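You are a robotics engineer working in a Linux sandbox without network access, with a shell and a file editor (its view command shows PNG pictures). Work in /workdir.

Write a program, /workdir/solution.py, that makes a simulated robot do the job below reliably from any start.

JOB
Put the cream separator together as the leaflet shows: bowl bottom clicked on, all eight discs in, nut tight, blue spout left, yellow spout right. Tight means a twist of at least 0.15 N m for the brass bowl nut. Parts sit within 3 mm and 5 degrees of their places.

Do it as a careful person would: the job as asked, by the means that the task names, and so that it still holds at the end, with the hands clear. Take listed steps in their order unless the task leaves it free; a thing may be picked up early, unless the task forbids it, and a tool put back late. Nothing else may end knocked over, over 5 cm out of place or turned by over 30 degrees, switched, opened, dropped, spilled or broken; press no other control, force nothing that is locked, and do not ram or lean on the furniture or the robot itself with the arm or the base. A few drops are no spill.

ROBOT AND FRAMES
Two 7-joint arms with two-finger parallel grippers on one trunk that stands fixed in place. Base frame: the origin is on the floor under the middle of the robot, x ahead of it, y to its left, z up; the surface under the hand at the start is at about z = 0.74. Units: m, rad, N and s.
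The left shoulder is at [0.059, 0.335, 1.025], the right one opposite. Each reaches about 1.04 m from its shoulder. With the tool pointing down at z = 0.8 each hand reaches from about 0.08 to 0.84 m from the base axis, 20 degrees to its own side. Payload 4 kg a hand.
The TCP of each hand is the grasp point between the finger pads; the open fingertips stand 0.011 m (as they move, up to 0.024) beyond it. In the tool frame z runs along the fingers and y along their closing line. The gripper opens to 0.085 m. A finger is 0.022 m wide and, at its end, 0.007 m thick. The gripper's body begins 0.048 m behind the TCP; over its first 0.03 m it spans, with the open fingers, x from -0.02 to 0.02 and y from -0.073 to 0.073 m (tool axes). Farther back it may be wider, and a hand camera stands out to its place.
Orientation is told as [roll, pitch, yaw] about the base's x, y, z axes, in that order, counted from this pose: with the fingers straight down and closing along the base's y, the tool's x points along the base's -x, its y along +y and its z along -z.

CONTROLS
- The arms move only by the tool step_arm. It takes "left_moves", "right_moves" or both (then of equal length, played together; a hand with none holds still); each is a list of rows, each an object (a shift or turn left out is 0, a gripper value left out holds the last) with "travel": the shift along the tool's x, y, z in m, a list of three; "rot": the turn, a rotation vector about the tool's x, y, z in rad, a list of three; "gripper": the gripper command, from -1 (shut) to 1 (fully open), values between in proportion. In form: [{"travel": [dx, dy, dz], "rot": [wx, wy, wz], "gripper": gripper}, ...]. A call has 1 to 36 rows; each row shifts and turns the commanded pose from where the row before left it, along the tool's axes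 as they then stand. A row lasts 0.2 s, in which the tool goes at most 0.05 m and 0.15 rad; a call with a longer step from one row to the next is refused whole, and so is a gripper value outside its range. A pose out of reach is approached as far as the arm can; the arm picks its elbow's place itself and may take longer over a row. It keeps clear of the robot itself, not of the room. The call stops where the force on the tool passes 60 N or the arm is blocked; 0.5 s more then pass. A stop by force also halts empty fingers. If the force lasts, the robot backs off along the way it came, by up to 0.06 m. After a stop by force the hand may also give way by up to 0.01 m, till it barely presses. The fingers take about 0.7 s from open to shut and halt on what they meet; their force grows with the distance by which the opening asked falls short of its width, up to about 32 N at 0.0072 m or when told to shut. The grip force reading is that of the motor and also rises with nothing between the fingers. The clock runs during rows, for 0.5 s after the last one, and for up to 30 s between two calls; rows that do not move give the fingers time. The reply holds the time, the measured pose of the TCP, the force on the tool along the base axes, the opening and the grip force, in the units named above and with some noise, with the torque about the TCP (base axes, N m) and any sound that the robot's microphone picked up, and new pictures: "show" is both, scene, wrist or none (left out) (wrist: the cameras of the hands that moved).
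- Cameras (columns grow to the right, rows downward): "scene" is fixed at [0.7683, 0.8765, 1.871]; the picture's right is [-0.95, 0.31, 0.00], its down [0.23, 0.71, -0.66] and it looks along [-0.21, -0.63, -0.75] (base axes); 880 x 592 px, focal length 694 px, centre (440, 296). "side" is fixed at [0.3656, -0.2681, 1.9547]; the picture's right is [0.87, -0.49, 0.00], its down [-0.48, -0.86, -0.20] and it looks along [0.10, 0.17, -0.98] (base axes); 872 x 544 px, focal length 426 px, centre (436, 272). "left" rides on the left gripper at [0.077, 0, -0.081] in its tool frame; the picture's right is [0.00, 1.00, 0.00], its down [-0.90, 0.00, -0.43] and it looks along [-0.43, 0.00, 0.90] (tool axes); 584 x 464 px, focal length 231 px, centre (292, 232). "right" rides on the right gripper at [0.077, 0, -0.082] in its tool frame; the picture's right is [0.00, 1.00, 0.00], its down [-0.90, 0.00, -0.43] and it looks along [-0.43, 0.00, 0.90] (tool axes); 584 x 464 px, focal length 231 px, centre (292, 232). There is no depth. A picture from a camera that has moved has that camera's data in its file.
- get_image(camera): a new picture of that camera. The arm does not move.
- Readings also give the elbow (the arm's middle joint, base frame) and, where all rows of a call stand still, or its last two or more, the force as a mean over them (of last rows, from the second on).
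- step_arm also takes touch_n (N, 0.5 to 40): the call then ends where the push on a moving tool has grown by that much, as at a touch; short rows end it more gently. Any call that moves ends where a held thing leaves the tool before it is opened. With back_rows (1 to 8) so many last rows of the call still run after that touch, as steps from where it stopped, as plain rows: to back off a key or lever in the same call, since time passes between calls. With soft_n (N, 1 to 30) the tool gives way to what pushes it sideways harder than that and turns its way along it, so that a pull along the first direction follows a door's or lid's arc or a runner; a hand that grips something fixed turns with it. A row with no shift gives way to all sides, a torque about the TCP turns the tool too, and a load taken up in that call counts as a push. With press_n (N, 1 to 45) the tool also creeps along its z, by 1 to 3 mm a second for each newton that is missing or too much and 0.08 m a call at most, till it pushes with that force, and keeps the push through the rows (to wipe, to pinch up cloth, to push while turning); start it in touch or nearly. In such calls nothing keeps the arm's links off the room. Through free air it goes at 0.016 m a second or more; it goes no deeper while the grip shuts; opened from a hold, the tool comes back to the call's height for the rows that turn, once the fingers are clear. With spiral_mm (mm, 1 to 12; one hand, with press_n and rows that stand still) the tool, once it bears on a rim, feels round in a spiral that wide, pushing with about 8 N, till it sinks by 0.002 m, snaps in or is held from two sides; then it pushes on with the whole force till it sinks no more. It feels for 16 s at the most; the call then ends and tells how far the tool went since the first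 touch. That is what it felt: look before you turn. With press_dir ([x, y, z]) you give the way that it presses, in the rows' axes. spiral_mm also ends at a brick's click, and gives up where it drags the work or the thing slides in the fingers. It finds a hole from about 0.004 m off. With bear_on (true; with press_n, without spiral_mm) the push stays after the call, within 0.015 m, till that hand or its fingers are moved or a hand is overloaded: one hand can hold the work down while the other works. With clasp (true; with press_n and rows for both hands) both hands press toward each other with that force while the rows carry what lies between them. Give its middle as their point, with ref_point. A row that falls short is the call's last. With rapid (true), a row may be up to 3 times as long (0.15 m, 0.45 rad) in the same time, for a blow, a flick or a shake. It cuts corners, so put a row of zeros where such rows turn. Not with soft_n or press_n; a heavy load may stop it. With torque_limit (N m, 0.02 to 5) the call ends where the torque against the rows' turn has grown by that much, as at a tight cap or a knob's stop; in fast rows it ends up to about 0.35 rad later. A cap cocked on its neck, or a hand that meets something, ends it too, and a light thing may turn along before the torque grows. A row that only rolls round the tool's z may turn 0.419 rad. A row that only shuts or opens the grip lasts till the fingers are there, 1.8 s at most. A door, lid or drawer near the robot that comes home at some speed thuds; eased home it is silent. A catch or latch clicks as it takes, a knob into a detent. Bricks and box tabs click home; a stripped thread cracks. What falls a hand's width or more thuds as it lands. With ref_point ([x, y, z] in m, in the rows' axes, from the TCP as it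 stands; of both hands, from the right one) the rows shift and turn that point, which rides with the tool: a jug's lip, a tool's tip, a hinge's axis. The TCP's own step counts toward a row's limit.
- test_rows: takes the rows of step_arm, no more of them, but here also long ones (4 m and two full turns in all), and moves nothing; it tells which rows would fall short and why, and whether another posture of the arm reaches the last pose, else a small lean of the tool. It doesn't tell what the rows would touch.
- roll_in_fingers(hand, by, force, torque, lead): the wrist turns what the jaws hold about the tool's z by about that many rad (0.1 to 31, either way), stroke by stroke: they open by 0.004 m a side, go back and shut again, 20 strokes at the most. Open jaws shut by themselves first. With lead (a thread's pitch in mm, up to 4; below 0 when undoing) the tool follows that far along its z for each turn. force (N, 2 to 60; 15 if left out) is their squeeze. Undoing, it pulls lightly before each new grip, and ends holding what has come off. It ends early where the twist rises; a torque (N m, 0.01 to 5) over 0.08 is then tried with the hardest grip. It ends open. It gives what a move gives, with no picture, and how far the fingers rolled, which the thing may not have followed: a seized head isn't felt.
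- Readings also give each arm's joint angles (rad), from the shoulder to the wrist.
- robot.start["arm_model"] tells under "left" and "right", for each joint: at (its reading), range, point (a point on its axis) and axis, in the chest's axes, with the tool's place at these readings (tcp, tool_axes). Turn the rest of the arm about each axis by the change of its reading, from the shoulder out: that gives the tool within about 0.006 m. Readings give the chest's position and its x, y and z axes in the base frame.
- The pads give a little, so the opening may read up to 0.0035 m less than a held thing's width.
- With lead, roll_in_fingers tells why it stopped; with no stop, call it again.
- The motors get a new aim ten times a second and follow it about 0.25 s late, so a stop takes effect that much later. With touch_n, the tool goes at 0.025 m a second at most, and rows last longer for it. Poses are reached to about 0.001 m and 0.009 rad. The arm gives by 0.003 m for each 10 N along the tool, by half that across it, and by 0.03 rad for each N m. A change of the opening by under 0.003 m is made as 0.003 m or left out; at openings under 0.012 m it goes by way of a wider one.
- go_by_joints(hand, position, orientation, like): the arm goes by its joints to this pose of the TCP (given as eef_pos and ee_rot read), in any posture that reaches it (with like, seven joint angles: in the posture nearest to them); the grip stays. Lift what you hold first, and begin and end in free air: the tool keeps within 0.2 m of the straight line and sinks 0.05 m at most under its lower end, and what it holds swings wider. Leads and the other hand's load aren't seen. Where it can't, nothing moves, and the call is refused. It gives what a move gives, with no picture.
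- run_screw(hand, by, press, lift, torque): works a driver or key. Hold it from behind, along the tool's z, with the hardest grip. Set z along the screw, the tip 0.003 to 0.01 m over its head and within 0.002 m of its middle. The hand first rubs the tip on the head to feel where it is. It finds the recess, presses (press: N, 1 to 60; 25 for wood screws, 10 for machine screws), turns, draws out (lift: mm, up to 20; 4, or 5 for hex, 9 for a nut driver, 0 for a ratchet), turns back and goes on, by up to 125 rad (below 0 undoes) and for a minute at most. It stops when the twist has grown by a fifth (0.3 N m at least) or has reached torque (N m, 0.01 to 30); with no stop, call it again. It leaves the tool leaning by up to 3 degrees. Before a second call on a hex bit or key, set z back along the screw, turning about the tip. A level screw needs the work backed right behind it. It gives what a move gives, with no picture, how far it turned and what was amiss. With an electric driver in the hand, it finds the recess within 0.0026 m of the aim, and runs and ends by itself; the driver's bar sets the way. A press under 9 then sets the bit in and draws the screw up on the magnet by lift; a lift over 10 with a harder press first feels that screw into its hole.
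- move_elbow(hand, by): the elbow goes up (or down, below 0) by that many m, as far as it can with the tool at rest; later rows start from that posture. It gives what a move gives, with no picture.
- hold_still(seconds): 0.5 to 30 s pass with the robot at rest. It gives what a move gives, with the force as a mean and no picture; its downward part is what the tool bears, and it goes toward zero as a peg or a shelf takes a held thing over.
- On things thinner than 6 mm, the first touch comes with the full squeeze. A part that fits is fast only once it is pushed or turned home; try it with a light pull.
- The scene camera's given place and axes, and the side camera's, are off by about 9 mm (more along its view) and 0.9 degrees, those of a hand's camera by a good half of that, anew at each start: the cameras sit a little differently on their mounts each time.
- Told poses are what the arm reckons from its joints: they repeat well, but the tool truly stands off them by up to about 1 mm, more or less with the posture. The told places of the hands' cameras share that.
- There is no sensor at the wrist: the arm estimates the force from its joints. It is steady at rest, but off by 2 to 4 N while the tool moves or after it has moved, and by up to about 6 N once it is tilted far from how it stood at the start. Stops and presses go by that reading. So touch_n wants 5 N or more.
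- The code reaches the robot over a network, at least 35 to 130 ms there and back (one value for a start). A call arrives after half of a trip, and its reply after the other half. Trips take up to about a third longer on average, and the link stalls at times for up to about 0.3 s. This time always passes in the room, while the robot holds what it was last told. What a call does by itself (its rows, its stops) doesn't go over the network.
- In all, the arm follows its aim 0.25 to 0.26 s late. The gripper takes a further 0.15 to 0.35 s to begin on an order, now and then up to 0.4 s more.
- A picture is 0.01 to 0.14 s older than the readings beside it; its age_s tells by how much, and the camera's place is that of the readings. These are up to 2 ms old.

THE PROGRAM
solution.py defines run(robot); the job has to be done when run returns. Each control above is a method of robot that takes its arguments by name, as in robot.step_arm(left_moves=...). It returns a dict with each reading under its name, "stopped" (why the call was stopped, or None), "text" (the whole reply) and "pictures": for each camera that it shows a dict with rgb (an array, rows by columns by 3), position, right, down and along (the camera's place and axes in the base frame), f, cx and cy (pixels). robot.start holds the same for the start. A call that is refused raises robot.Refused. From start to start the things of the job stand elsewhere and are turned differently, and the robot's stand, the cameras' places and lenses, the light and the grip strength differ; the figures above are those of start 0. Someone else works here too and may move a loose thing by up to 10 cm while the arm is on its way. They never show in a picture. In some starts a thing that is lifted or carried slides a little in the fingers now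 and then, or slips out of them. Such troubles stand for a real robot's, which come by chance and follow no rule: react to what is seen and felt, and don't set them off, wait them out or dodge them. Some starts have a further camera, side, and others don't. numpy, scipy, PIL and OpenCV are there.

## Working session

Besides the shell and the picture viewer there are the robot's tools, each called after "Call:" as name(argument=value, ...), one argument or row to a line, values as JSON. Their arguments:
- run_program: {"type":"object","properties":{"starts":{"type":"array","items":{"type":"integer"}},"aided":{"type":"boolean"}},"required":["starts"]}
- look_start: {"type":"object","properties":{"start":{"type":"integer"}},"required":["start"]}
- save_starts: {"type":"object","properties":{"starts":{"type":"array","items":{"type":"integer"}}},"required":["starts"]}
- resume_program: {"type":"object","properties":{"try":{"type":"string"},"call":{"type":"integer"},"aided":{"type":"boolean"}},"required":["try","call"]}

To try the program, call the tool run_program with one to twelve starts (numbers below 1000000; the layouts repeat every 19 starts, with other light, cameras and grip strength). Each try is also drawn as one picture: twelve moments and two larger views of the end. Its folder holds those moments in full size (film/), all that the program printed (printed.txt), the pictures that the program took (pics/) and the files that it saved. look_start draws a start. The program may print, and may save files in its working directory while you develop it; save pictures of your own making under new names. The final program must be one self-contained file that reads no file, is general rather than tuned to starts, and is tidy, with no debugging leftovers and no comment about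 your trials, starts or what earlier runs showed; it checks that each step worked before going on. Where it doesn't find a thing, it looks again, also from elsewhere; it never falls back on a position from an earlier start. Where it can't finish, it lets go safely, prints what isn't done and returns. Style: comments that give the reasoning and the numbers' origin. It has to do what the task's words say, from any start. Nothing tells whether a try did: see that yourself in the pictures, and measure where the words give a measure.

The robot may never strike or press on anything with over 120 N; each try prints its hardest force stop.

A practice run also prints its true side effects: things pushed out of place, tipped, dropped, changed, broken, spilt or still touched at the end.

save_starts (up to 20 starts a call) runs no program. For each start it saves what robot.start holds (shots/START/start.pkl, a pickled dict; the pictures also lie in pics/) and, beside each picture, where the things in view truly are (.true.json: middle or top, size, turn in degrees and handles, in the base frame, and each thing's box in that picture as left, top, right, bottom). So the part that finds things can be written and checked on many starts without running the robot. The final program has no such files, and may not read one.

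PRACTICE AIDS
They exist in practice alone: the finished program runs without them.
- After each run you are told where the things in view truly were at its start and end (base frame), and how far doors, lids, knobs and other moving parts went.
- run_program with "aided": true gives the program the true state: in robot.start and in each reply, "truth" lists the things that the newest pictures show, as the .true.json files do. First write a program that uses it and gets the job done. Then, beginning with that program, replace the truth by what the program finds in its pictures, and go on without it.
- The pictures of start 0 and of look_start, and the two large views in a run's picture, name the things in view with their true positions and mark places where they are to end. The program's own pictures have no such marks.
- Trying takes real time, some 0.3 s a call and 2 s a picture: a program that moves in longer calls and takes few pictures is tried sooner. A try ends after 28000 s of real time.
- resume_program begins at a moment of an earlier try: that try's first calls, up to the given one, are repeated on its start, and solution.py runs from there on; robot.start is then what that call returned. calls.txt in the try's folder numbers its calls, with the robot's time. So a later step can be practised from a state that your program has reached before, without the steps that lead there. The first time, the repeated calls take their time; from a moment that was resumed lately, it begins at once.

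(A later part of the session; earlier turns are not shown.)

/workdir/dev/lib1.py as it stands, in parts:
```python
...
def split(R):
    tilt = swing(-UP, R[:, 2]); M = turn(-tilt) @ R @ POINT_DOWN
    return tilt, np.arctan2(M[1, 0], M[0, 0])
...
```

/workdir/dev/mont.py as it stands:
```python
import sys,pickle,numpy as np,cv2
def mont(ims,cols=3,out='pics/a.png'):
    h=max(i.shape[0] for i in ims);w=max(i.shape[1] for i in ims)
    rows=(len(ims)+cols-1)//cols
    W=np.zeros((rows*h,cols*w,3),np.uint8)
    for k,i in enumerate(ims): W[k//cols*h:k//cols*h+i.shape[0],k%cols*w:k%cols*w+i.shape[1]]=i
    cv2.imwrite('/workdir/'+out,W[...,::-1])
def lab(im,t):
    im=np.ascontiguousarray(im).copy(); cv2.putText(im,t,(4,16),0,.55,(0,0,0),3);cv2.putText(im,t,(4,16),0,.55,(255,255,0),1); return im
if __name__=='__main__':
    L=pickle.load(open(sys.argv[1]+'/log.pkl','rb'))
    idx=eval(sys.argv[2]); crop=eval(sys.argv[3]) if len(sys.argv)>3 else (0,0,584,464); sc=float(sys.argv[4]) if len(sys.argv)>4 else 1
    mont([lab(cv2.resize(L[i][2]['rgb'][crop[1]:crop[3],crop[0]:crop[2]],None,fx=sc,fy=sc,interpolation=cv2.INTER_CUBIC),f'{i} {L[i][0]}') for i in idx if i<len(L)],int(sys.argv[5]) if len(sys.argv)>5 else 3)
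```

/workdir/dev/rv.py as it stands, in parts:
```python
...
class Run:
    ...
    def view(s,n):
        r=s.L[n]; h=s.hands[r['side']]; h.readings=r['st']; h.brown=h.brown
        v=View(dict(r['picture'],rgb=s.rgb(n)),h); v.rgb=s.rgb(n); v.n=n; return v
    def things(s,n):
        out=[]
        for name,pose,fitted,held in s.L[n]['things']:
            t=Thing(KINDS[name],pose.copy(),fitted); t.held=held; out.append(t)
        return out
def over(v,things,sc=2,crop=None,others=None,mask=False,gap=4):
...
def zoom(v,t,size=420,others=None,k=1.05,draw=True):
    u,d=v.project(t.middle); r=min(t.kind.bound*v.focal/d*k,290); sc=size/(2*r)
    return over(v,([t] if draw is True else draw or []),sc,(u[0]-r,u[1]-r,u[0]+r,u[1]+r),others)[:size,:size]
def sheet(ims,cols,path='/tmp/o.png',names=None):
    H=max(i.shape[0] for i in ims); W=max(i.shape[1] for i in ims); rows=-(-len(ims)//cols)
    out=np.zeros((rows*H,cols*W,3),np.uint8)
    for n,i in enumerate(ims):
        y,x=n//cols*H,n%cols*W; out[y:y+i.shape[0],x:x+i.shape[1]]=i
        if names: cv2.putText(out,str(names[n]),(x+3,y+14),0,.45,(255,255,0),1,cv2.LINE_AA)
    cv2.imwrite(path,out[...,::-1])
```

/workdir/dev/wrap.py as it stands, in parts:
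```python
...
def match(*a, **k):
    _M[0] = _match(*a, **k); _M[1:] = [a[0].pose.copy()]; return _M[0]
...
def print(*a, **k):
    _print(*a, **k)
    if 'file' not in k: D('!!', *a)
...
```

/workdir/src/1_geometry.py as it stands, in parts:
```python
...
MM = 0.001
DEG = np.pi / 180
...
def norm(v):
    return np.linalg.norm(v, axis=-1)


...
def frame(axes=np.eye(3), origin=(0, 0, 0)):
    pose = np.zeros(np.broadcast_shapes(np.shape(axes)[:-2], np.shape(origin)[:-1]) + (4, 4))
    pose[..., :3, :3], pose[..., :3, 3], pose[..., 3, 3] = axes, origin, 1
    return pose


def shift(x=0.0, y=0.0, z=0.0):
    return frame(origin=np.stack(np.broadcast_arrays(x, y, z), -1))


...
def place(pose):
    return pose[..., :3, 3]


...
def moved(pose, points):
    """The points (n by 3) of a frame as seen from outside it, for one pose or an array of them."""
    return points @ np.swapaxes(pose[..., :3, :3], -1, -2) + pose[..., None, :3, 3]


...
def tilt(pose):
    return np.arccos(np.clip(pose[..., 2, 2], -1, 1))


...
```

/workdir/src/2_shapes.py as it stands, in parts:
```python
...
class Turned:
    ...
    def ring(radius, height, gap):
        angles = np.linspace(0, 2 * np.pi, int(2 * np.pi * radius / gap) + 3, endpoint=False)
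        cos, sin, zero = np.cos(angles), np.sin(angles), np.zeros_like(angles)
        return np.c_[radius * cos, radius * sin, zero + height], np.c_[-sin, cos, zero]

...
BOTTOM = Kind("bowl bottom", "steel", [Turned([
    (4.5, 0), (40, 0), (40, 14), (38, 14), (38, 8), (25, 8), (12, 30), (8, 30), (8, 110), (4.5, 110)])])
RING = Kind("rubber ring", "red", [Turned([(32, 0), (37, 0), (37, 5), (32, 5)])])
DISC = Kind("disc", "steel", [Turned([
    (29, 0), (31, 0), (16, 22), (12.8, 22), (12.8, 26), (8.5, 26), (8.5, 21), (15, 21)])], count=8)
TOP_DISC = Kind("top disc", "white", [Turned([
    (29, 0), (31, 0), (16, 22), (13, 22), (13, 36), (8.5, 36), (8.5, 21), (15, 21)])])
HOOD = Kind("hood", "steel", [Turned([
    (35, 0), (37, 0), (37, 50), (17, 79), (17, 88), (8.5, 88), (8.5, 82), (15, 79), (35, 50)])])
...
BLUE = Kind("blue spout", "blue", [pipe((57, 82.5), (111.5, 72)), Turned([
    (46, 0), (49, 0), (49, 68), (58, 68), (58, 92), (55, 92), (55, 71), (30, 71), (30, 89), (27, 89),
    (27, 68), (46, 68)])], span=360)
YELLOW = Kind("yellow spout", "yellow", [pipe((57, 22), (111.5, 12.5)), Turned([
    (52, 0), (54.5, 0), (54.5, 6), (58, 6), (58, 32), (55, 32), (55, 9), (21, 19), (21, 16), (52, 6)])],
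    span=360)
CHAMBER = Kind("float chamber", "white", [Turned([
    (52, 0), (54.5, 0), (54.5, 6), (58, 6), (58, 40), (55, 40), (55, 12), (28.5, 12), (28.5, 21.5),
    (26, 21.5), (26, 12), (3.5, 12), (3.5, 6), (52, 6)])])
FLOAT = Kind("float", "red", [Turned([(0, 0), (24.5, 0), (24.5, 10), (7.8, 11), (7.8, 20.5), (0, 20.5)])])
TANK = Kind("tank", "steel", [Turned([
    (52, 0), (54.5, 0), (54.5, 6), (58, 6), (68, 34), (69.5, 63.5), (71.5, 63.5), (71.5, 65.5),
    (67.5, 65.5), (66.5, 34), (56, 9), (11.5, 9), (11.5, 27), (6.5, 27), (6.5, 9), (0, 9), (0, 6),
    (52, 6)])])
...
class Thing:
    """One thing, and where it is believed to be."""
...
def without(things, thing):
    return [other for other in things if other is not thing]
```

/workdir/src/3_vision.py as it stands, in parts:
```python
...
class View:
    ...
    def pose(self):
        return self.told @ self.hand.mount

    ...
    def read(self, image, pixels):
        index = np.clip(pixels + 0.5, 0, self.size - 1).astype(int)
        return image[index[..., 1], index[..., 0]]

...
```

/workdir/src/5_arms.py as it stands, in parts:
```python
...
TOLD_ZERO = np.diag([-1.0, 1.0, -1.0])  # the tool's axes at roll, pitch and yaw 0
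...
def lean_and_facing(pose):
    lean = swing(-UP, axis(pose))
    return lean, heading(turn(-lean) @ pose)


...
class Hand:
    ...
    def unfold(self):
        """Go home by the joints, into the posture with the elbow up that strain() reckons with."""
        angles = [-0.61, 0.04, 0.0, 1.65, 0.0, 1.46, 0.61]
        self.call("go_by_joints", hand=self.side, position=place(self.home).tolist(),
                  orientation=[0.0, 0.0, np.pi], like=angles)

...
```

```bash
cd /workdir && cat > /tmp/a.py <<'E'
exec(open('dev/rv.py').read())
np.set_printoptions(precision=2)
for run in (39,41,43,44,46):
  R=Run('022_start%d'%run); print(run)
  for s in ('left','right'):
    last=None
    for n,r in enumerate(R.L):
      st=r['st']
      if r['side']==s:
        j=np.array(st[s+'_joint angles']); key=(abs(j[0])>1.7,abs(j[2])>1.5,abs(j[4])>1.5)
        if key!=last and (last is not None): print(' ',s[0],n,r['by'][:16].ljust(16),j,np.array(st[s+'_eef_pos']),'lean %d'%(norm(lean_and_facing(frame(Rotation.from_euler("xyz", st[s+'_ee_rot']).as_matrix() @ TOLD_ZERO))[0])/DEG), 'elbow z %.2f'%st[s+'_elbow'][2])
        last=key
E
python3 /tmp/a.py; grep -n "NUT" -A12 runs/022_start39/dev.txt | cut -c1-170 | head -24
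```

```text
39
  r 17 look_at<look_rou [-0.67  0.89 -0.26  2.1   1.68 -1.06 -0.22] [ 0.53 -0.24  0.89] lean 71 elbow z 1.29
  r 18 look_at<look_rou [ 1.48  1.09  0.69  1.48  1.3  -0.23 -1.93] [0.46 0.32 0.79] lean 44 elbow z 1.22
  r 19 look_at<look_rou [ 1.1   1.15  0.71  0.96  1.94 -0.99 -1.91] [0.51 0.31 0.81] lean 30 elbow z 1.19
  r 22 look_at<search   [ 1.01  1.06  1.77  1.62  2.07 -1.46 -3.06] [ 0.57 -0.27  0.97] lean 15 elbow z 1.22
  r 26 look_at<search   [ 0.35  0.9   0.94  1.19  1.9  -1.33 -1.6 ] [ 0.74 -0.25  0.95] lean 30 elbow z 1.28
  r 63 look_at<look_rou [ 1.45  1.32  1.5   0.89  1.81 -1.68 -2.92] [0.39 0.24 0.84] lean 0 elbow z 1.13
  r 64 take<attempt     [ 1.4   1.35  1.47  0.78  1.8  -1.66 -2.98] [0.4  0.26 0.82] lean 0 elbow z 1.11
  r 65 aim<insert       [ 0.99  1.01  1.62  1.38  2.09 -1.71 -1.91] [ 0.56 -0.16  0.97] lean 1 elbow z 1.24
  r 67 look_at<look_rou [ 1.12  1.28  1.45  1.07  1.75 -1.45 -2.42] [0.61 0.1  0.84] lean 11 elbow z 1.14
  r 69 aim<insert       [ 1.06  0.93  1.66  1.61  2.   -1.57 -1.77] [ 0.55 -0.17  0.98] lean 12 elbow z 1.27
41
  r 17 look_at<look_rou [ 1.75  1.65  0.9   2.27 -0.86 -1.01 -1.03] [ 0.51 -0.01  0.85] lean 90 elbow z 0.99
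  r 83 look_at<look_rou [-0.06  0.52 -0.02  1.53  0.01  1.1   1.14] [ 0.55 -0.35  0.94] lean 0 elbow z 1.39
43
  l 19 look_at<look_rou [-0.24  1.07 -0.81  1.04 -2.41 -1.29  1.72] [0.68 0.29 0.84] lean 0 elbow z 1.23
  l 20 take<attempt     [-0.57  1.05 -0.88  1.98 -0.65 -0.56  1.28] [0.68 0.27 0.8 ] lean 44 elbow z 1.24
  l 24 look_at<look_rou [ 0.58  1.08 -0.86  0.81 -2.16 -1.55  1.28] [ 0.55 -0.11  0.9 ] lean 14 elbow z 1.23
  l 52 look_at<look_rou [ 0.07  1.37 -1.89  1.19 -1.63 -1.68  3.05] [ 0.57 -0.04  0.94] lean 14 elbow z 1.12
  l 59 look_at<look_rou [-0.81  1.02 -1.45  2.11 -1.85 -1.16  1.89] [0.46 0.32 0.84] lean 8 elbow z 1.25
  l 63 look_at<look_rou [-1.17  1.04 -1.53  2.2  -1.85 -1.16  2.14] [0.41 0.42 0.84] lean 8 elbow z 1.24
  l 64 take<attempt     [-1.09  1.1  -1.46  2.13 -1.79 -1.15  2.14] [0.44 0.42 0.82] lean 8 elbow z 1.22
  l 68 look_at<look_rou [ 0.12  1.43 -2.08  1.17 -1.49 -1.83  3.06] [ 0.57 -0.04  0.95] lean 15 elbow z 1.09
  l 71 aim<insert       [ 0.1   1.27 -1.87  1.15 -1.67 -1.76  2.88] [ 0.56 -0.04  0.98] lean 12 elbow z 1.15
44
  l 27 look_at<look_rou [-0.19  0.84 -1.32  2.12 -1.56 -0.79  1.88] [0.44 0.02 0.89] lean 30 elbow z 1.31
  l 47 aim<insert       [ 0.04  1.02 -1.55  1.36 -2.1  -1.64  2.77] [0.46 0.01 0.97] lean 1 elbow z 1.25
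  l 48 look_at<look_rou [ 0.1   1.07 -1.48  1.31 -2.08 -1.6   2.79] [ 0.48 -0.01  0.94] lean 0 elbow z 1.23
  l 53 look_at<look_rou [-1.    1.03 -1.53  2.16 -2.01 -1.25  2.07] [0.38 0.37 0.84] lean 0 elbow z 1.25
  l 54 take<attempt     [-0.95  1.08 -1.45  2.12 -1.95 -1.23  2.07] [0.4  0.37 0.82] lean 0 elbow z 1.23
  l 55 aim<insert       [ 0.06  1.03 -1.55  1.35 -2.09 -1.66  2.76] [0.46 0.01 0.97] lean 0 elbow z 1.25
  l 59 look_at<look_rou [-1.22  0.69 -1.31  2.33 -2.2  -0.86  0.9 ] [0.32 0.41 0.84] lean 0 elbow z 1.35
  l 60 look_at<look_rou [-1.33  1.27 -1.83  2.34 -1.97 -1.55  3.06] [0.3  0.45 0.84] lean 0 elbow z 1.16
  l 64 look_at<search   [-1.72  0.17 -2.1   2.27 -2.69 -1.08  1.08] [0.27 0.34 0.96] lean 14 elbow z 1.44
  l 65 look_at<search   [-1.43  1.34 -2.45  2.27 -2.35 -1.75  3.02] [0.26 0.41 0.96] lean 15 elbow z 1.12
  l 69 look_at<look_rou [ 0.25  1.12 -1.48  1.03 -2.07 -1.84  2.62] [ 0.48 -0.02  0.96] lean 7 elbow z 1.22
  l 72 aim<insert       [ 0.07  1.06 -1.6   1.33 -2.06 -1.71  2.75] [0.46 0.01 0.98] lean 0 elbow z 1.24
  l 75 take<attempt     [-0.52  1.06 -1.47  1.74 -2.06 -1.41  1.99] [0.49 0.23 0.88] lean 0 elbow z 1.24
  l 76 aim<insert       [ 0.08  0.98 -1.63  1.22 -2.11 -1.8   2.8 ] [0.46 0.01 1.03] lean 0 elbow z 1.26
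46
  l 16 aim<insert       [ 0.62  1.02  0.23  2.06 -2.59  1.55  2.93] [ 0.55 -0.11  0.91] lean 86 elbow z 1.24
  l 17 look_at<look_rou [ 1.2   0.54  1.01  1.79 -1.1   0.91  1.38] [ 0.5  -0.02  0.97] lean 30 elbow z 1.38
  l 58 look_at<look_rou [ 2.27 -0.76  2.28  1.76  0.7   0.95 -0.28] [0.5  0.46 0.84] lean 0 elbow z 1.33
  r 21 aim<insert       [ 0.06  0.44 -0.13  1.97  1.86 -0.55 -1.18] [ 0.55 -0.08  0.96] lean 45 elbow z 1.41
  r 22 aim<insert       [ 0.1   0.62 -0.13  2.2   1.16 -0.56 -0.38] [ 0.5  -0.07  0.85] lean 45 elbow z 1.37
  r 24 look_at<look_rou [ 0.36  0.76  0.16  1.22  2.79 -1.3  -0.98] [ 0.57 -0.11  0.9 ] lean 14 elbow z 1.33
  r 25 look_at<look_rou [ 1.45  1.03  1.59  1.77  2.06 -1.22 -2.99] [ 0.49 -0.07  0.9 ] lean 15 elbow z 1.23
  r 26 look_at<look_rou [ 0.76  0.77  1.09  2.33  1.35 -1.31 -0.64] [ 0.49 -0.15  0.87] lean 45 elbow z 1.32
  r 27 look_at<look_rou [ 0.76  0.93  1.07  1.29  2.18 -1.57 -0.67] [ 0.56 -0.12  0.9 ] lean 15 elbow z 1.27
  r 30 aim<insert       [ 1.23  0.96  1.61  1.49  2.17 -1.64 -2.58] [ 0.49 -0.09  0.97] lean 1 elbow z 1.26
  r 32 look_at<look_rou [ 1.65  1.09  1.48  1.79  2.04 -1.39 -2.27] [0.35 0.02 0.84] lean 0 elbow z 1.22
  r 34 aim<insert       [ 1.17  0.89  1.51  1.48  2.23 -1.58 -2.06] [ 0.51 -0.11  0.97] lean 1 elbow z 1.28
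  r 35 look_at<look_rou [ 1.14  0.97  1.45  1.49  2.15 -1.51 -2.06] [ 0.52 -0.1   0.93] lean 1 elbow z 1.26
  r 38 aim<insert       [ 1.18  0.89  1.52  1.49  2.23 -1.57 -2.06] [ 0.51 -0.11  0.97] lean 1 elbow z 1.29
  r 39 look_at<look_rou [ 1.14  0.96  1.45  1.47  2.17 -1.52 -2.07] [ 0.52 -0.1   0.93] lean 1 elbow z 1.26
  r 42 aim<insert       [ 1.17  0.89  1.51  1.49  2.24 -1.57 -2.06] [ 0.51 -0.11  0.97] lean 1 elbow z 1.28
  r 43 look_at<look_rou [ 1.14  0.95  1.45  1.47  2.18 -1.52 -2.09] [ 0.52 -0.1   0.94] lean 1 elbow z 1.26
  r 46 aim<insert       [ 1.17  0.89  1.51  1.49  2.24 -1.56 -2.06] [ 0.51 -0.11  0.97] lean 1 elbow z 1.29
  r 47 look_at<look_rou [ 1.13  0.94  1.44  1.44  2.2  -1.54 -2.1 ] [ 0.52 -0.1   0.94] lean 0 elbow z 1.27
  r 50 aim<insert       [ 1.21  0.95  1.69  1.63  2.05 -1.6  -1.89] [ 0.5  -0.12  0.97] lean 8 elbow z 1.27
  r 52 look_at<look_rou [ 1.04  0.94  1.37  1.31  2.23 -1.57 -0.93] [ 0.55 -0.1   0.95] lean 0 elbow z 1.27
  r 53 look_at<look_rou [ 1.16  1.11  1.7   1.4   2.01 -1.76 -2.74] [ 0.52 -0.08  0.95] lean 0 elbow z 1.21
  r 76 look_at<look_rou [ 1.23  1.29  1.36  1.01  1.92 -1.55 -2.61] [0.51 0.13 0.81] lean 0 elbow z 1.14
  r 78 aim<insert       [ 1.17  0.96  1.54  1.5   2.14 -1.56 -2.03] [ 0.52 -0.1   0.95] lean 3 elbow z 1.26
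  r 79 look_at<look_rou [ 0.79  0.72  0.72  1.13  2.69 -1.46 -0.23] [ 0.57 -0.08  0.98] lean 0 elbow z 1.34
  r 82 look_at<look_rou [ 1.14  0.6   1.64  1.93  2.52 -1.31 -2.06] [ 0.41 -0.3   0.97] lean 0 elbow z 1.37
  r 83 take<attempt     [ 0.8   0.71  1.36  2.06  2.33 -1.08 -1.79] [ 0.42 -0.36  0.88] lean 0 elbow z 1.34
  r 84 aim<insert       [ 1.41  0.77  1.63  1.51  2.36 -1.64 -2.81] [ 0.43 -0.08  1.03] lean 0 elbow z 1.32
  r 85 look_at<look_rou [ 1.03  0.87  1.42  1.1   2.26 -1.75 -2.87] [ 0.55 -0.08  1.03] lean 0 elbow z 1.29
  r 91 look_at<look_rou [ 1.38  0.98  1.96  1.4   2.12 -1.73 -3.06] [ 0.5  -0.07  1.08] lean 15 elbow z 1.25
  r 93 take<attempt     [ 0.68  1.28  1.46  1.22  1.89 -1.57 -2.63] [ 0.65 -0.24  0.82] lean 0 elbow z 1.14
  r 94 aim<insert       [ 1.25  1.04  1.75  1.5   2.1  -1.76 -2.78] [ 0.48 -0.09  0.98] lean 0 elbow z 1.23
  r 96 look_at<look_rou [ 1.03  0.82  1.41  1.1   2.3  -1.77 -1.84] [ 0.54 -0.09  1.05] lean 0 elbow z 1.31
  r 99 aim<insert       [ 1.21  0.99  1.69  1.37  2.13 -1.76 -2.89] [ 0.5  -0.08  1.  ] lean 0 elbow z 1.25
  r 101 look_at<look_rou [ 1.06  0.81  1.35  1.24  2.36 -1.64 -1.78] [ 0.53 -0.1   1.02] lean 0 elbow z 1.31
  r 104 look_at<look_rou [ 1.15  0.92  1.58  1.27  2.19 -1.76 -2.93] [ 0.52 -0.08  1.02] lean 0 elbow z 1.28
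  r 105 look_at<look_rou [ 0.29  1.06  1.35  1.15  2.12 -1.59 -2.32] [ 0.64 -0.46  0.92] lean 0 elbow z 1.22
  r 107 aim<insert       [ 1.25  0.83  1.61  1.37  2.3  -1.73 -2.94] [ 0.48 -0.09  1.04] lean 0 elbow z 1.31
  r 109 look_at<look_rou [ 0.94  0.73  1.27  0.88  2.4  -1.9  -1.97] [ 0.54 -0.08  1.12] lean 0 elbow z 1.33
  r 115 look_at<look_rou [ 1.38  1.    2.02  1.4   2.1  -1.78 -3.06] [ 0.49 -0.07  1.09] lean 15 elbow z 1.25
135:[667|1193] NUT right c0.0 (0.594,0.010,0.765 f15 l0) (0.588,-0.128,0.941 f0 l0) seat
136-[671|1197]   inspect v79 no truth
137-[683|1206]   fingers 0.66 v80 no truth op 27.6 chg [-2.7  0.3  3.2] 4.3
138-[683|1206]   held right c0.0 (0.594,0.010,0.800 f14 l0) (0.589,-0.127,0.945 f14 l4) seat
139-[687|1211]   fingers 0.51 v81 no truth op 27.6 chg [-0.2  0.1  0.3] 0.4
140-[687|1211]   host 0.38 moved [-0.6 -2.3] at [ 587.9 -130. ]
141-[691|1219]   lower  [ -0.8  -0.2 173.4] [-2.7 -3.7 -0.7]
142-[751|1410]      ['fingers rolled: 12.566']
143-[812|1599]      ['fingers rolled: 12.566']
144-[879|1811]      ['fingers rolled: 10.472', 'stopped: the twist at the wrist rose to the torque asked for']
145-[880|1812] !! nut: the right hand can't get a view of the nut
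146-[880|1813] !! nut: the right hand can't get a view of the nut
147-[880|1813] !! nut: the right hand can't get a view of the nut
```

```bash
cd /workdir && grep -v CANNOT runs/022_start43/dev.txt | awk '/DISC/{n++} n>=1 && n<=9' | grep -E "DISC|lower|check|SPIRAL|fingers" | cut -d' ' -f2- | cut -c1-135 | head -70
```

```text
DISC right c0.4 (0.518,0.055,0.785 f15 l0) (0.588,-0.079,0.872 f0 l0) seat
  fingers 0.67 v26 err [-0.1  0.1  0.1] tilt 1.1/0 op 24.8 chg [-1.2  0.1  0.1] 1.2
  fingers 0.71 v27 err [-0.2 -0.2 -0.2] tilt 0.2/1 op 24.8 chg [-0.   0.   0.1] 0.1
  lower  [-0.1 -0.3 87. ] [1.6 0.6 0.1]
  check1 0.66 v28 off [0.8 0.3 1.5] tilt 1.4  seat err [-0.8 -0.1 -1. ] tilt 0.0/5
DISC right c0.4 (0.373,0.039,0.785 f29 l0) (0.587,-0.080,0.872 f0 l0) seat
  fingers 0.63 v30 err [-1.   0.8  0.7] tilt 1.4/0 op 25.2 chg [-0.5  0.1 -0.1] 1.3
  fingers 0.73 v31 err [ 0.   0.6 -0.1] tilt 0.4/1 op 25.2 chg [-0.   0.   0.2] 0.2
  lower  [-0.3 -0.6 87.6] [0.2 0.1 0.4]
  check1 0.70 v32 off [ 1.2 -0.1  1.9] tilt 3.1  seat err [-0.7  1.1 -1. ] tilt 0.0/5
  check2 0.73 v33 off [ 0.7 -0.3  0.3] tilt 4.3  seat err [-0.7  1.1 -1. ] tilt 0.0/5
  check3 0.75 v34 off [ 0.8 -0.4  0.1] tilt 4.1  seat err [-0.7  1.1 -1. ] tilt 0.0/5
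DISC right c0.3 (0.486,0.150,0.785 f45 l0) (0.587,-0.080,0.874 f0 l0) seat
  fingers 0.73 v36 err [-0.7  0.6  0.1] tilt 1.9/1 op 26.0 chg [-1.2  0.1  0.1] 1.5
  fingers 0.73 v37 err [-0.7  0.1  0.3] tilt 0.2/1 op 26.0 chg [ 0.1  0.  -0.2] 0.1
  lower TOUCH [ 0.1 -0.2 91.4] [1.3 0.5 2.9]
  check1 0.65 v38 off [1.1 0.9 1.6] tilt 3.2  seat err [-1.7  0.1 -1. ] tilt 0.0/4
  check2 0.70 v39 off [0.6 0.4 0.3] tilt 3.6  seat err [-1.7  0.1 -1. ] tilt 0.0/4
  check3 0.73 v40 off [0.6 0.1 0. ] tilt 3.5  seat err [-1.7  0.1 -1. ] tilt 0.0/4
DISC right c0.3 (0.387,0.129,0.785 f45 l0) (0.587,-0.081,0.880 f0 l0) seat
  fingers 0.68 v42 err [-0.4 -0.   0.2] tilt 1.4/0 op 26.0 chg [-0.4  0.1  0.1] 1.1
  fingers 0.74 v43 err [-0.2  0.9  0. ] tilt 0.6/2 op 26.0 chg [ 0.  -0.  -0.1] 0.3
  lower TOUCH [-0.3 -0.8 96.9] [1.6 1.  1.9]
  check1 0.68 v44 off [0.9 0.4 3.3] tilt 1.9  seat err [-0.7  1.4 -1. ] tilt 0.0/4
  check2 0.68 v45 off [ 0.3 -0.6  0.5] tilt 3.4  seat err [-0.7  1.4 -1. ] tilt 0.0/4
  check3 0.72 v46 off [ 0.3 -0.7  0.5] tilt 3.0  seat err [-0.7  1.4 -1. ] tilt 0.0/4
DISC left c0.6 (0.501,0.232,0.785 f0 l8) (0.585,-0.077,0.886 f-45 l9) seat
  fingers 0.62 v48 err [-0.4  1.3 -0.9] tilt 0.8/0 op 26.0 chg [ 0.2 -0.3  1.1] 0.7
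  fingers 0.67 v49 err [-0.1  0.9 -0.5] tilt 0.4/1 op 26.0 chg [-0.1  0.   0.2] 0.3
  lower  [  0.   -0.5 101.6] [-1.6  1.1  5. ]
  check1 0.59 v50 off [-0.  -0.9  3.6] tilt 1.8  seat err [ 0.4  1.5 -1. ] tilt 0.0/4
  check2 0.66 v51 off [ 0.1 -0.5  3.2] tilt 1.9  seat err [ 0.4  1.5 -1. ] tilt 0.0/4
  check3 0.70 v52 off [-0.  -0.6  2.5] tilt 2.5  seat err [ 0.4  1.5 -1. ] tilt 0.0/4
DISC right c0.3 (0.400,0.243,0.785 f45 l0) (0.588,-0.080,0.892 f0 l0) seat
  fingers 0.69 v54 err [-0.6  0.   0.3] tilt 1.2/0 op 26.0 chg [-0.2 -0.   0.2] 1.1
  fingers 0.74 v55 err [-0.1  0.4  0.4] tilt 0.5/1 op 26.0 chg [ 0.   0.1 -0.1] 0.2
  lower  [  0.9  -0.  108.9] [-1.4  0.7  5.3]
  check1 0.57 v56 off [0.7 0.5 1.8] tilt 3.2  seat err [-1.3 -0.2 -1. ] tilt 0.0/4
  check2 0.63 v57 off [0.5 0.5 0.8] tilt 3.9  seat err [-1.3 -0.2 -1. ] tilt 0.0/4
  check3 0.63 v58 off [0.7 0.3 0.3] tilt 3.5  seat err [-1.3 -0.2 -1. ] tilt 0.0/4
DISC left c0.6 (0.486,0.319,0.785 f0 l8) (0.585,-0.079,0.898 f-45 l9) seat
  fingers 0.67 v60 err [-0.7  0.5 -1.5] tilt 2.4/0 op 25.2 chg [-0.5 -0.3  2.3] 2.6
  fingers 0.68 v61 err [-0.1  1.5 -2. ] tilt 0.6/2 op 25.2 chg [-0.2  0.   0.5] 0.3
  lower TOUCH [  0.6   0.9 154.3] [-1.3  0.7  1.7]
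  lower TOUCH [  0.4   0.8 154.3] [-1.7  0.8  1.6]
  SPIRAL [ -3.2   1.6 112. ] stopped in row 2 (left hand): it sank and bears again, or is held from
  check1 0.50 v62 off [-1.4  0.8  0.6] tilt 1.1  seat err [ 2.2 -0.2 -1. ] tilt 0.0/4
DISC left c0.6 (0.442,0.422,0.785 f0 l9) (0.589,-0.079,0.904 f-45 l9) seat
  fingers 0.65 v64 err [-0.4  0.9 -0.1] tilt 1.1/1 op 25.6 chg [ 0.  -0.2  1. ] 1.0
  fingers 0.64 v65 err [ 0.4  1.1 -0.7] tilt 0.3/1 op 25.6 chg [ 0.1 -0.   0. ] 0.1
  lower  [ -0.6  -0.8 119.4] [-1.3  1.2  6.3]
  check1 0.64 v66 off [-0.6 -0.7  1.5] tilt 3.0  seat err [ 0.3  1.1 -1. ] tilt 0.0/4
  check2 0.65 v67 off [-0.6 -0.5  0.7] tilt 3.2  seat err [ 0.3  1.1 -1. ] tilt 0.0/4
  check3 0.68 v68 off [-0.6 -0.5  0.5] tilt 3.2  seat err [ 0.3  1.1 -1. ] tilt 0.0/4
TOP DISC left c0.5 (0.705,0.123,0.788 f0 l12) (0.587,-0.076,0.913 f-59 l12) seat
  fingers 0.68 v70 err [ 0.1  0.5 -0.4] tilt 0.6/0 op 26.0 chg [ 0.4 -0.5  0.6] 0.5
  fingers 0.73 v71 err [ 0.   0.8 -0.1] tilt 0.5/1 op 26.0 chg [-0.1  0.1  0.2] 0.4
  lower TOUCH [  0.5  -0.5 133.5] [-1.1 -0.5 -0.4]
  lower  [  0.7  -1.4 125.6] [-2.3  0.1  5. ]
  check1 0.72 v72 off [ 0.8 -0.8 -0.3] tilt 2.8  seat err [-0.3  1.7 -1. ] tilt 0.0/4
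  check2 0.75 v73 off [ 0.6 -0.7  0.9] tilt 3.4  seat err [-0.3  1.7 -1. ] tilt 0.0/4
  check1 0.65 v74 off [ 0.2 -0.2  7.4] tilt 1.9  seat err [-0.3  1.7 -1. ] tilt 0.0/4
  check2 0.73 v75 off [ 0.6 -0.8  0.4] tilt 3.9  seat err [-0.3  1.7 -1. ] tilt 0.0/4
  check3 0.74 v76 off [ 0.6 -0.9  0.3] tilt 3.8  seat err [-0.3  1.7 -1. ] tilt 0.0/4
  fingers 0.65 v78 err [-0.5  0.6 -2.1] tilt 0.7/0 op 33.6 chg [-0.6 -0.6  1.5] 0.5
  fingers 0.60 v79 err [-0.   0.8 -1.8] tilt 0.4/1 op 33.6 chg [-0.2  0.1  0.4] 0.1
  lower TOUCH [-0.7 -0.8 88.2] [-3.9  1.5 -0.3]
  lower TOUCH [-1.  -0.7 88. ] [-4.8  2.8 -0.9]
  SPIRAL [-0.8 -0.8 77.7] stopped in row 2 (left hand): it sank and bears again, or is held from
  check1 0.71 v80 off [-1.3 -0.6 -0.1] tilt 0.8  seat err [1.5 0.9 0.5] tilt 0.0/0
```

```bash
cd /workdir && for s in 44 46; do echo == $s; grep -v CANNOT runs/022_start$s/dev.txt | awk '/BLUE/{n++} n>=1' | grep -vE "inspect|held|host" | cut -d' ' -f2- | cut -c1-135 | head -52; done
```

```text
== 44
BLUE SPOUT right c0.4 (0.426,-0.199,0.840 f109 l0) (0.443,-0.068,0.900 f-50 l0) seat
  fingers 0.73 v86 err [-0.4 -0.3 -0.4] tilt 0.1/0 op 3.6 chg [-1.   0.4  0.2] 0.5
  fingers 0.70 v87 err [-0.5  0.7  0.2] tilt 0.4/0 op 3.6 chg [0.  0.2 0.2] 0.3
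  lower  [ 1.6  1.  60.3] [-0.4 -2.5  6.3]
  check1 0.78 v88 off [ 0.9  0.6 -0.7] tilt 0.2 turn 0 seat err [-1.7 -0.6  0. ] tilt 0.0/0
YELLOW SPOUT right c0.2 (0.324,-0.532,0.780 f-84 l0) (0.540,-0.011,0.926 f110 l0) seat
  fingers 0.78 v91 err [-0.2  0.7 -0.9] tilt 0.7/1 op 4.0 chg [-1.   0.2  1. ] 0.5
  fingers 0.75 v92 err [-0.6  0.1 -0.1] tilt 0.2/0 op 4.0 chg [ 0.1 -0.  -0.1] 0.1
  lower  [ -0.   -0.  145.1] [-3.3 -0.1  4.1]
  check1 0.78 v93 off [-0.5 -0.3 -0.6] tilt 0.1 turn -178 seat err [-1.4  0.1  0. ] tilt 0.0/0
  check2 0.85 v94 off [-0.6 -0.5 -1. ] tilt 0.3 turn 3 seat err [-1.4  0.1  0. ] tilt 0.0/0
  check3 0.86 v95 off [-0.6 -0.5 -0.8] tilt 0.1 turn 4 seat err [-1.4  0.1  0. ] tilt 0.0/0
!! the yellow spout doesn't sit well
FLOAT CHAMBER right c0.0 (0.612,-0.263,0.788 f0 l0) (0.503,-0.084,0.960 f15 l0) seat
  FOUND [('float chamber', array([ 611.3, -210. ,  760. ]), 0, False)]
FLOAT CHAMBER right c0.0 (0.611,-0.266,0.788 f0 l0) (0.503,-0.084,0.960 f15 l0) seat
  fingers 0.81 v100 err [-0.5  0.7 -0.3] tilt 0.7/0 op 4.0 chg [-1.   0.2  0.8] 0.6
  fingers 0.83 v101 err [-0.7 -0.  -0.1] tilt 0.0/0 op 4.0 chg [ 0. -0. -0.] 0.1
  lower  [  0.    0.4 171.6] [-1.3  0.   5.4]
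  check1 0.83 v102 off [ 0.7 -0.1 -0.3] tilt 0.1  seat err [-1.2  0.2  0. ] tilt 0.0/0
FLOAT right c0.1 (0.673,-0.051,0.777 f0 l0) (0.488,-0.030,0.961 f15 l0) seat
  fingers 0.67 v104 err [-0.2  0.5  0.4] tilt 1.4/0 op 15.5 chg [ 0.5 -0.1 -0.3] 1.3
  fingers 0.64 v105 err [0.4 0.2 0.4] tilt 0.4/2 op 15.5 chg [ 0.3 -0.1 -0.5] 0.3
  lower TOUCH [ -0.3  -0.4 185.5] [-0.8 -1.5  0.7]
  check1 0.75 v106 off [0.3 0.3 3.3] tilt 1.3  seat err [ 0.3  0.4 -0.3] tilt 0.0/0
  check2 0.77 v107 off [0.2 0.5 3. ] tilt 1.3  seat err [ 0.3  0.4 -0.3] tilt 0.0/0
  check3 0.78 v108 off [0.1 0.1 2.3] tilt 0.9  seat err [ 0.3  0.4 -0.3] tilt 0.0/0
TANK right c0.0 (0.586,-0.515,0.809 f0 l0) (0.488,-0.098,1.015 f0 l0) seat
  fingers 0.55 v110 err [-4.   3.2 -5.6] tilt 0.5/5 op 1.3 chg [-3.5 -0.3  9. ] 0.4
  fingers 0.47 v111 err [-4.2  3.4 -5.1] tilt 0.3/4 op 1.3 chg [-0.2 -0.   0. ] 0.3
  lower  [  1.7   0.5 204.8] [-0.3 -2.4  4.2]
  check1 0.54 v112 off [0.1 0.  1.7] tilt 2.4  seat err [-2.9  2.  -3.2] tilt 0.0/8
PLUG right c0.3 (0.271,0.020,0.828 f45 l0) (0.488,-0.030,1.043 f15 l0) seat
  fingers 0.65 v114 no truth op 22.1 chg [-3.3  0.2  2.7] 0.6
  fingers 0.57 v115 no truth op 22.1 chg [ 0.3 -0.  -0.2] 0.2
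  lower TOUCH [  0.2  -1.  230.9] [ 0.4 -1.4  0.7]
  lower TOUCH [  0.3  -0.8 224.2] [-0.6 -1.2  2.5]
  lower TOUCH [  0.2  -0.5 223.5] [-0.2  0.6  1.5]
  SPIRAL [ -4.9  -3.8 215.5] None
  check1 0.16 v116 off [ 0.4 -0.1  8.8] tilt 2.8  seat no truth
  check2 0.04 v117 off [-0.3 -0.2 -0.7] tilt 1.8  seat no truth
  check3 0.05 v118 off [-0.7 -0.7 -1.1] tilt 0.9  seat no truth
!! the plug doesn't sit well
!! The separator is put together.
== 46
BLUE SPOUT right c0.0 (0.421,-0.361,0.840 f22 l0) (0.547,-0.137,0.900 f9 l0) seat
  fingers 0.69 v83 err [0.1 0.6 0.5] tilt 0.4/0 op 2.0 chg [0.3 0.2 0.3] 0.2
  fingers 0.69 v84 err [ 0.  -0.   0.5] tilt 0.3/0 op 2.0 chg [0.  0.1 0. ] 0.9
  lower TOUCH [-0.   0.4 59.7] [-1.1  0.4 -0.8]
  check1 0.74 v85 off [ 0.1  0.6 -0.8] tilt 0.1 turn -1 seat err [-0.1 -0.4  0. ] tilt 0.0/0
YELLOW SPOUT right c0.0 (0.416,-0.532,0.780 f-5 l0) (0.566,-0.129,0.926 f29 l0) seat
  fingers 0.74 v87 err [ 0.3  0.6 -0.2] tilt 0.3/0 op 3.2 chg [0.5 0.1 0.4] 0.3
  fingers 0.75 v88 err [ 0.3  0.3 -0.5] tilt 0.2/1 op 3.2 chg [ 0.1 -0.2  0.1] 0.1
  lower  [ -0.1  -0.5 145. ] [0.3 1.6 3.5]
  check1 0.78 v89 off [1.4 1.9 1.5] tilt 4.5 turn 0 seat err [-0.8 -2.5 -1. ] tilt 0.0/5
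  check2 0.83 v90 off [1.3 2.2 1.7] tilt 4.5 turn 0 seat err [-0.8 -2.5 -1. ] tilt 0.0/5
  check3 0.81 v91 off [ 0.4  0.8 -3.1] tilt 2.1 turn 0 seat err [-0.8 -2.5 -1. ] tilt 0.0/5
!! the yellow spout doesn't sit well
FLOAT CHAMBER right c0.0 (0.654,-0.236,0.788 f0 l0) (0.538,-0.136,0.960 f0 l0) seat
  fingers 0.82 v93 err [-0.1  0.1  0.1] tilt 0.6/0 op 4.0 chg [-0.1  0.1  0.2] 0.4
  fingers 0.83 v94 err [ 0.7 -0.  -0.3] tilt 0.4/0 op 4.0 chg [-0.1 -0.1  0.2] 0.1
  lower  [  2.    0.  173.5] [0.5 0.9 3.6]
  check1 0.84 v95 off [-0.4 -0.6  2.4] tilt 4.5  seat err [ 0.8  0.7 -3. ] tilt 0.0/4
  check2 0.79 v96 off [ 0.2 -0.   2.4] tilt 0.8  seat err [ 0.8  0.7 -3. ] tilt 0.0/4
FLOAT right c0.0 (0.539,-0.312,0.777 f0 l0) (0.540,-0.077,0.961 f0 l0) seat
  fingers 0.61 v98 err [ 0.6 -0.1 -0.4] tilt 1.2/0 op 15.6 chg [ 0.2 -0.3 -0.3] 1.3
  fingers 0.57 v99 err [0.8 0.  0.5] tilt 0.6/1 op 15.6 chg [ 0.3 -0.  -0.5] 0.4
  lower TOUCH [ -0.1   0.3 189.1] [ 0.4  1.7 -0.2]
  lower TOUCH [  0.1   0.1 189. ] [ 0.   1.3 -0.9]
  SPIRAL [  4.6  -2.2 189. ] None
  lower TOUCH [  5.   -2.3 189.1] [-0.9  2.2  0.6]
  SPIRAL [  4.5   1.3 189. ] None
  lower TOUCH [  4.8   0.8 189.1] [-2.9 -1.9 -0.4]
  SPIRAL [ -4.4  -1.6 188.5] None
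  lower TOUCH [ -3.6  -1.9 187.8] [ 0.4 -0.4 -2.6]
  check1 0.65 v100 off [-0.1  0.  11.2] tilt 2.9  seat err [ 4.3  2.  -2.3] tilt 0.0/4
  check2 0.68 v101 off [-0.   0.1 11.3] tilt 1.6  seat err [ 4.3  2.  -2.3] tilt 0.0/4
!! float: the right hand can't get a view of the float
  check1 0.64 v102 off [-0.2  0.2 11.4] tilt 0.3  seat err [ 4.3  2.  -2.3] tilt 0.0/4
  check2 0.57 v103 off [-0.5  0.1  5.6] tilt 4.2  seat err [ 4.3  2.  -2.3] tilt 0.0/4
  check3 0.60 v104 off [-0.1  0.1 11.4] tilt 1.6  seat err [ 4.3  2.  -2.3] tilt 0.0/4
!! the float doesn't sit well
TANK right c0.0 (0.642,-0.529,0.809 f0 l0) (0.539,-0.147,1.015 f0 l0) seat
  fingers 0.56 v106 err [-2.7  3.6 -5.4] tilt 1.3/5 op 2.8 chg [-1.7 -0.9  9.2] 0.2
  fingers 0.51 v107 err [-3.3  3.  -4.6] tilt 0.7/3 op 2.8 chg [-0.7  0.2  0. ] 0.8
  lower TOUCH [  1.4   1.7 210.7] [-0.3  0.4  0. ]
  lower TOUCH [  2.6   2.8 209.4] [-0.8  1.6  0.7]
  check1 0.45 v108 off [ 0.7 -0.7 -1. ] tilt 3.2  seat err [-0.7  2.8 -5.2] tilt 0.0/12
  check2 0.44 v109 off [ 0.5 -0.7 -1. ] tilt 2.4  seat err [-0.7  2.8 -5.2] tilt 0.0/12
PLUG right c1.0 (0.504,-0.213,0.823 f59 l45) (0.526,-0.086,1.038 f29 l45) seat
  fingers 0.60 v111 no truth op 22.0 chg [ 0.3 -0.4  0.7] 0.7
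  fingers 0.59 v112 no truth op 22.0 chg [-0.2 -0.2  0.2] 0.3
  lower TOUCH [  0.2  -1.  236.6] [ 0.4  0.9 -0.1]
  lower TOUCH [ -0.5  -1.2 236.6] [0.4 0.4 0.8]
  SPIRAL [  4.6  -3.3 236.9] None
  lower TOUCH [  4.8  -4.3 237.3] [0.3 1.7 0. ]
  check1 0.11 v113 off [ 0.7 -0.1  9.5] tilt 2.8  seat no truth
```

```bash
cd /workdir && cat > /tmp/a.py <<'E'
exec(open('dev/rv.py').read())
np.set_printoptions(precision=1)
for d in sorted(glob.glob('runs/02[012]_*')):
  try: R=Run(d.split('/')[1])
  except Exception as e: continue
  rows=[];ring=None;ax=None
  for n,r in enumerate(R.L):
    T=R.things(n); f=[t for t in T if t.fitted]
    if not f: continue
    a=place(f[0].pose)
    for t in r['truth']:
      if 'centre' in t and norm((np.array(t['centre'])-a)[:2])<.006 and t['centre'][2]<.95:
        if 'ring' in t['name'] and t['centre'][2]<.825: ring=t
        if 'hood' in t['name']: ax=t['centre']
    nd=sum(t.kind is DISC for t in f)
    ds=[t for t in r['truth'] if 'separator disc' in t['name'] and norm((np.array(t['centre'])-a)[:2])<.006 and t['centre'][2]<.88]
    if ds and 'look' in r['by']:
      top=max(ds,key=lambda t:t['centre'][2]); x=(nd,top.get('tilt'))
      if not rows or rows[-1]!=x: rows.append(x)
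  print(d[5:],'ring',ring and (ring['centre'],ring.get('tilt')),'hood',ax,' '.join('%d:%s'%x for x in rows))
R=Run('022_start43'); print([t for t in R.L[28]['truth'] if 'disc' in t['name']][:1])
ims=[]
for n in (25,28,33,34):
    v=R.view(n); b=[t for t in R.things(n) if t.kind is BOTTOM][0]; t=Thing(DISC,b.pose@shift(z=.008)); ims.append(zoom(v,t,400,k=1.5,draw=False))
sheet(ims,4)
E
python3 /tmp/a.py
```

```text
020_start33 ring None hood None 
020_start34 ring ([0.538, -0.03, 0.817], 0) hood None 1:0
020_start35 ring None hood None 
020_start36 ring None hood None 
020_start37 ring ([0.639, 0.02, 0.817], 0) hood None 1:4 2:5 3:5 4:5 5:5 6:5 7:5 8:5
020_start38 ring ([0.638, -0.13, 0.817], 0) hood None 1:4 2:0 3:0 4:0
021_start34 ring None hood None 
021_start37 ring None hood None 
021_start38 ring None hood None 
022_start39 ring ([0.588, -0.13, 0.818], 0) hood [0.588, -0.13, 0.864] 1:0 2:0 3:0 4:0 5:0 6:0 7:0 8:0
022_start40 ring None hood None 
022_start41 ring ([0.638, 0.02, 0.817], 0) hood [0.638, 0.019, 0.864] 1:0 2:0 3:0 4:0 5:0 6:0 7:0 8:0
022_start42 ring None hood None 
022_start43 ring ([0.588, -0.08, 0.817], 0) hood [0.588, -0.08, 0.864] 1:5 2:5 3:4 4:4 5:4 6:4 7:4 8:4
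022_start44 ring ([0.488, -0.03, 0.818], 0) hood [0.488, -0.03, 0.864] 1:0 2:0 3:0 4:0 5:0 6:0 7:0 8:0
022_start45 ring ([0.538, -0.031, 0.818], 0) hood [0.537, -0.029, 0.864] 1:5 2:5 3:4 4:4 5:0 6:0 7:0 8:0
022_start46 ring ([0.539, -0.081, 0.817], 0) hood [0.538, -0.081, 0.864] 1:0 2:0 3:0 4:0 5:0 6:0 7:0 8:0
[{'name': 'separator disc', 'centre': [0.374, 0.039, 0.753], 'size': [0.063, 0.061, 0.026], 'yaw': -92.0, 'tilt': 0, 'foot_top_z': [0.74, 0.766]}]
```

View /tmp/o.png

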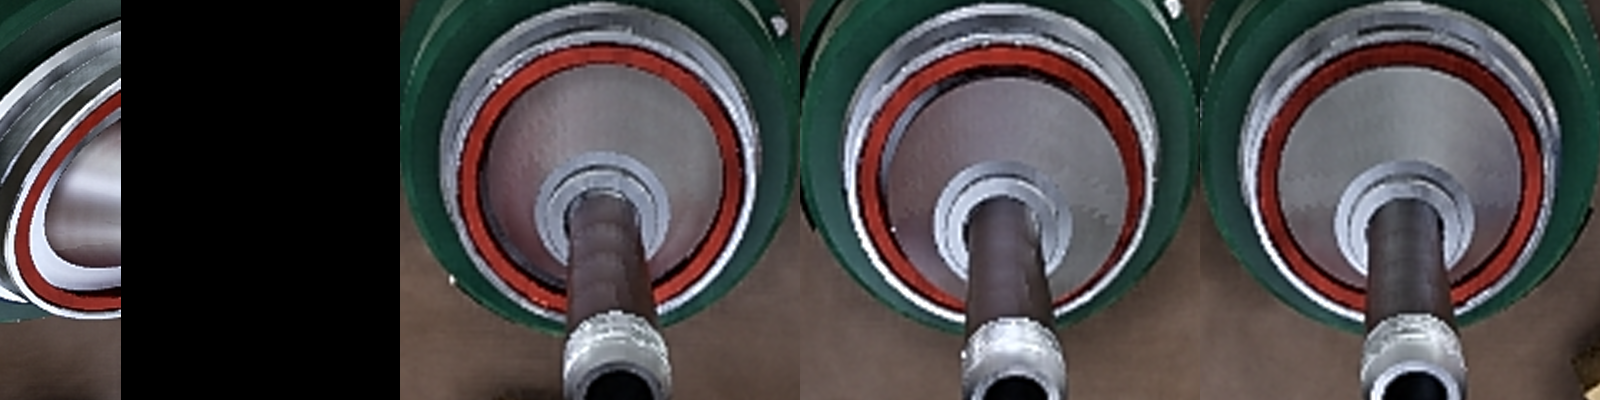

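```bash
cd /workdir
cat > dev/bh.py <<'E'
"""bench: in-hand cases"""
exec(open('/workdir/dev/rv.py').read())
NAMES = {'rubber ring': RING, 'top disc': TOP_DISC, 'separator disc': DISC, 'hood': HOOD, 'blue': BLUE, 'yellow': YELLOW, 'chamber': CHAMBER, 'red float': FLOAT, 'tank': TANK}
def truth(r,th):
    best=None
    for t in r['truth']:
        k=next((k for n,k in NAMES.items() if n in t['name']),None)
        if k is th.kind and 'centre' in t:
            c=moved(th.pose,(th.kind.middle+[.0275*(k.span>0),0,0])[None])[0]; e=c-t['centre']
            if best is None or norm(e)<norm(best[0]): best=e/MM,t.get('tilt')
    return best
def cases(pat,by,kinds=None):
    for d in sorted(glob.glob('/workdir/runs/'+pat)):
        try: R=Run(d.split('/')[-1])
        except Exception: continue
        for n,r in enumerate(R.L):
            if r['by'].startswith(by):
                T=R.things(n); h=[t for t in T if t.held]
                if h and (kinds is None or h[0].kind in kinds): yield R,n,h[0],without(T,h[0])
E
cat > /tmp/a.py <<'E'
exec(open('dev/bh.py').read())
ims=[];names=[]
for R,n,t,o in cases('022*',('aim',),[TANK]):
    v=R.view(n); print(R.dir[-2:],n,'%.2f'%match(replace(t),[v],o),truth(R.L[n],t),tilt(t.pose)/DEG)
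    ims.append(over(v,[t],1.3,(0,60,584,464),o+[t],gap=6)); names.append(R.dir[-2:])
sheet(ims,2,names=names)
E
python3 /tmp/a.py
```

```text
41 97 0.58 (array([ 0.7,  1.4, -3.2]), 1) 0.10098170163716443
43 112 0.58 (array([-2.4,  2.7, -3.3]), 2) 0.468548346833366
44 111 0.43 (array([-5.2,  3.2, -4.5]), 4) 0.10136081267606556
46 107 0.45 (array([-2.8,  3.4, -4.3]), 3) 0.1444996235286012
```

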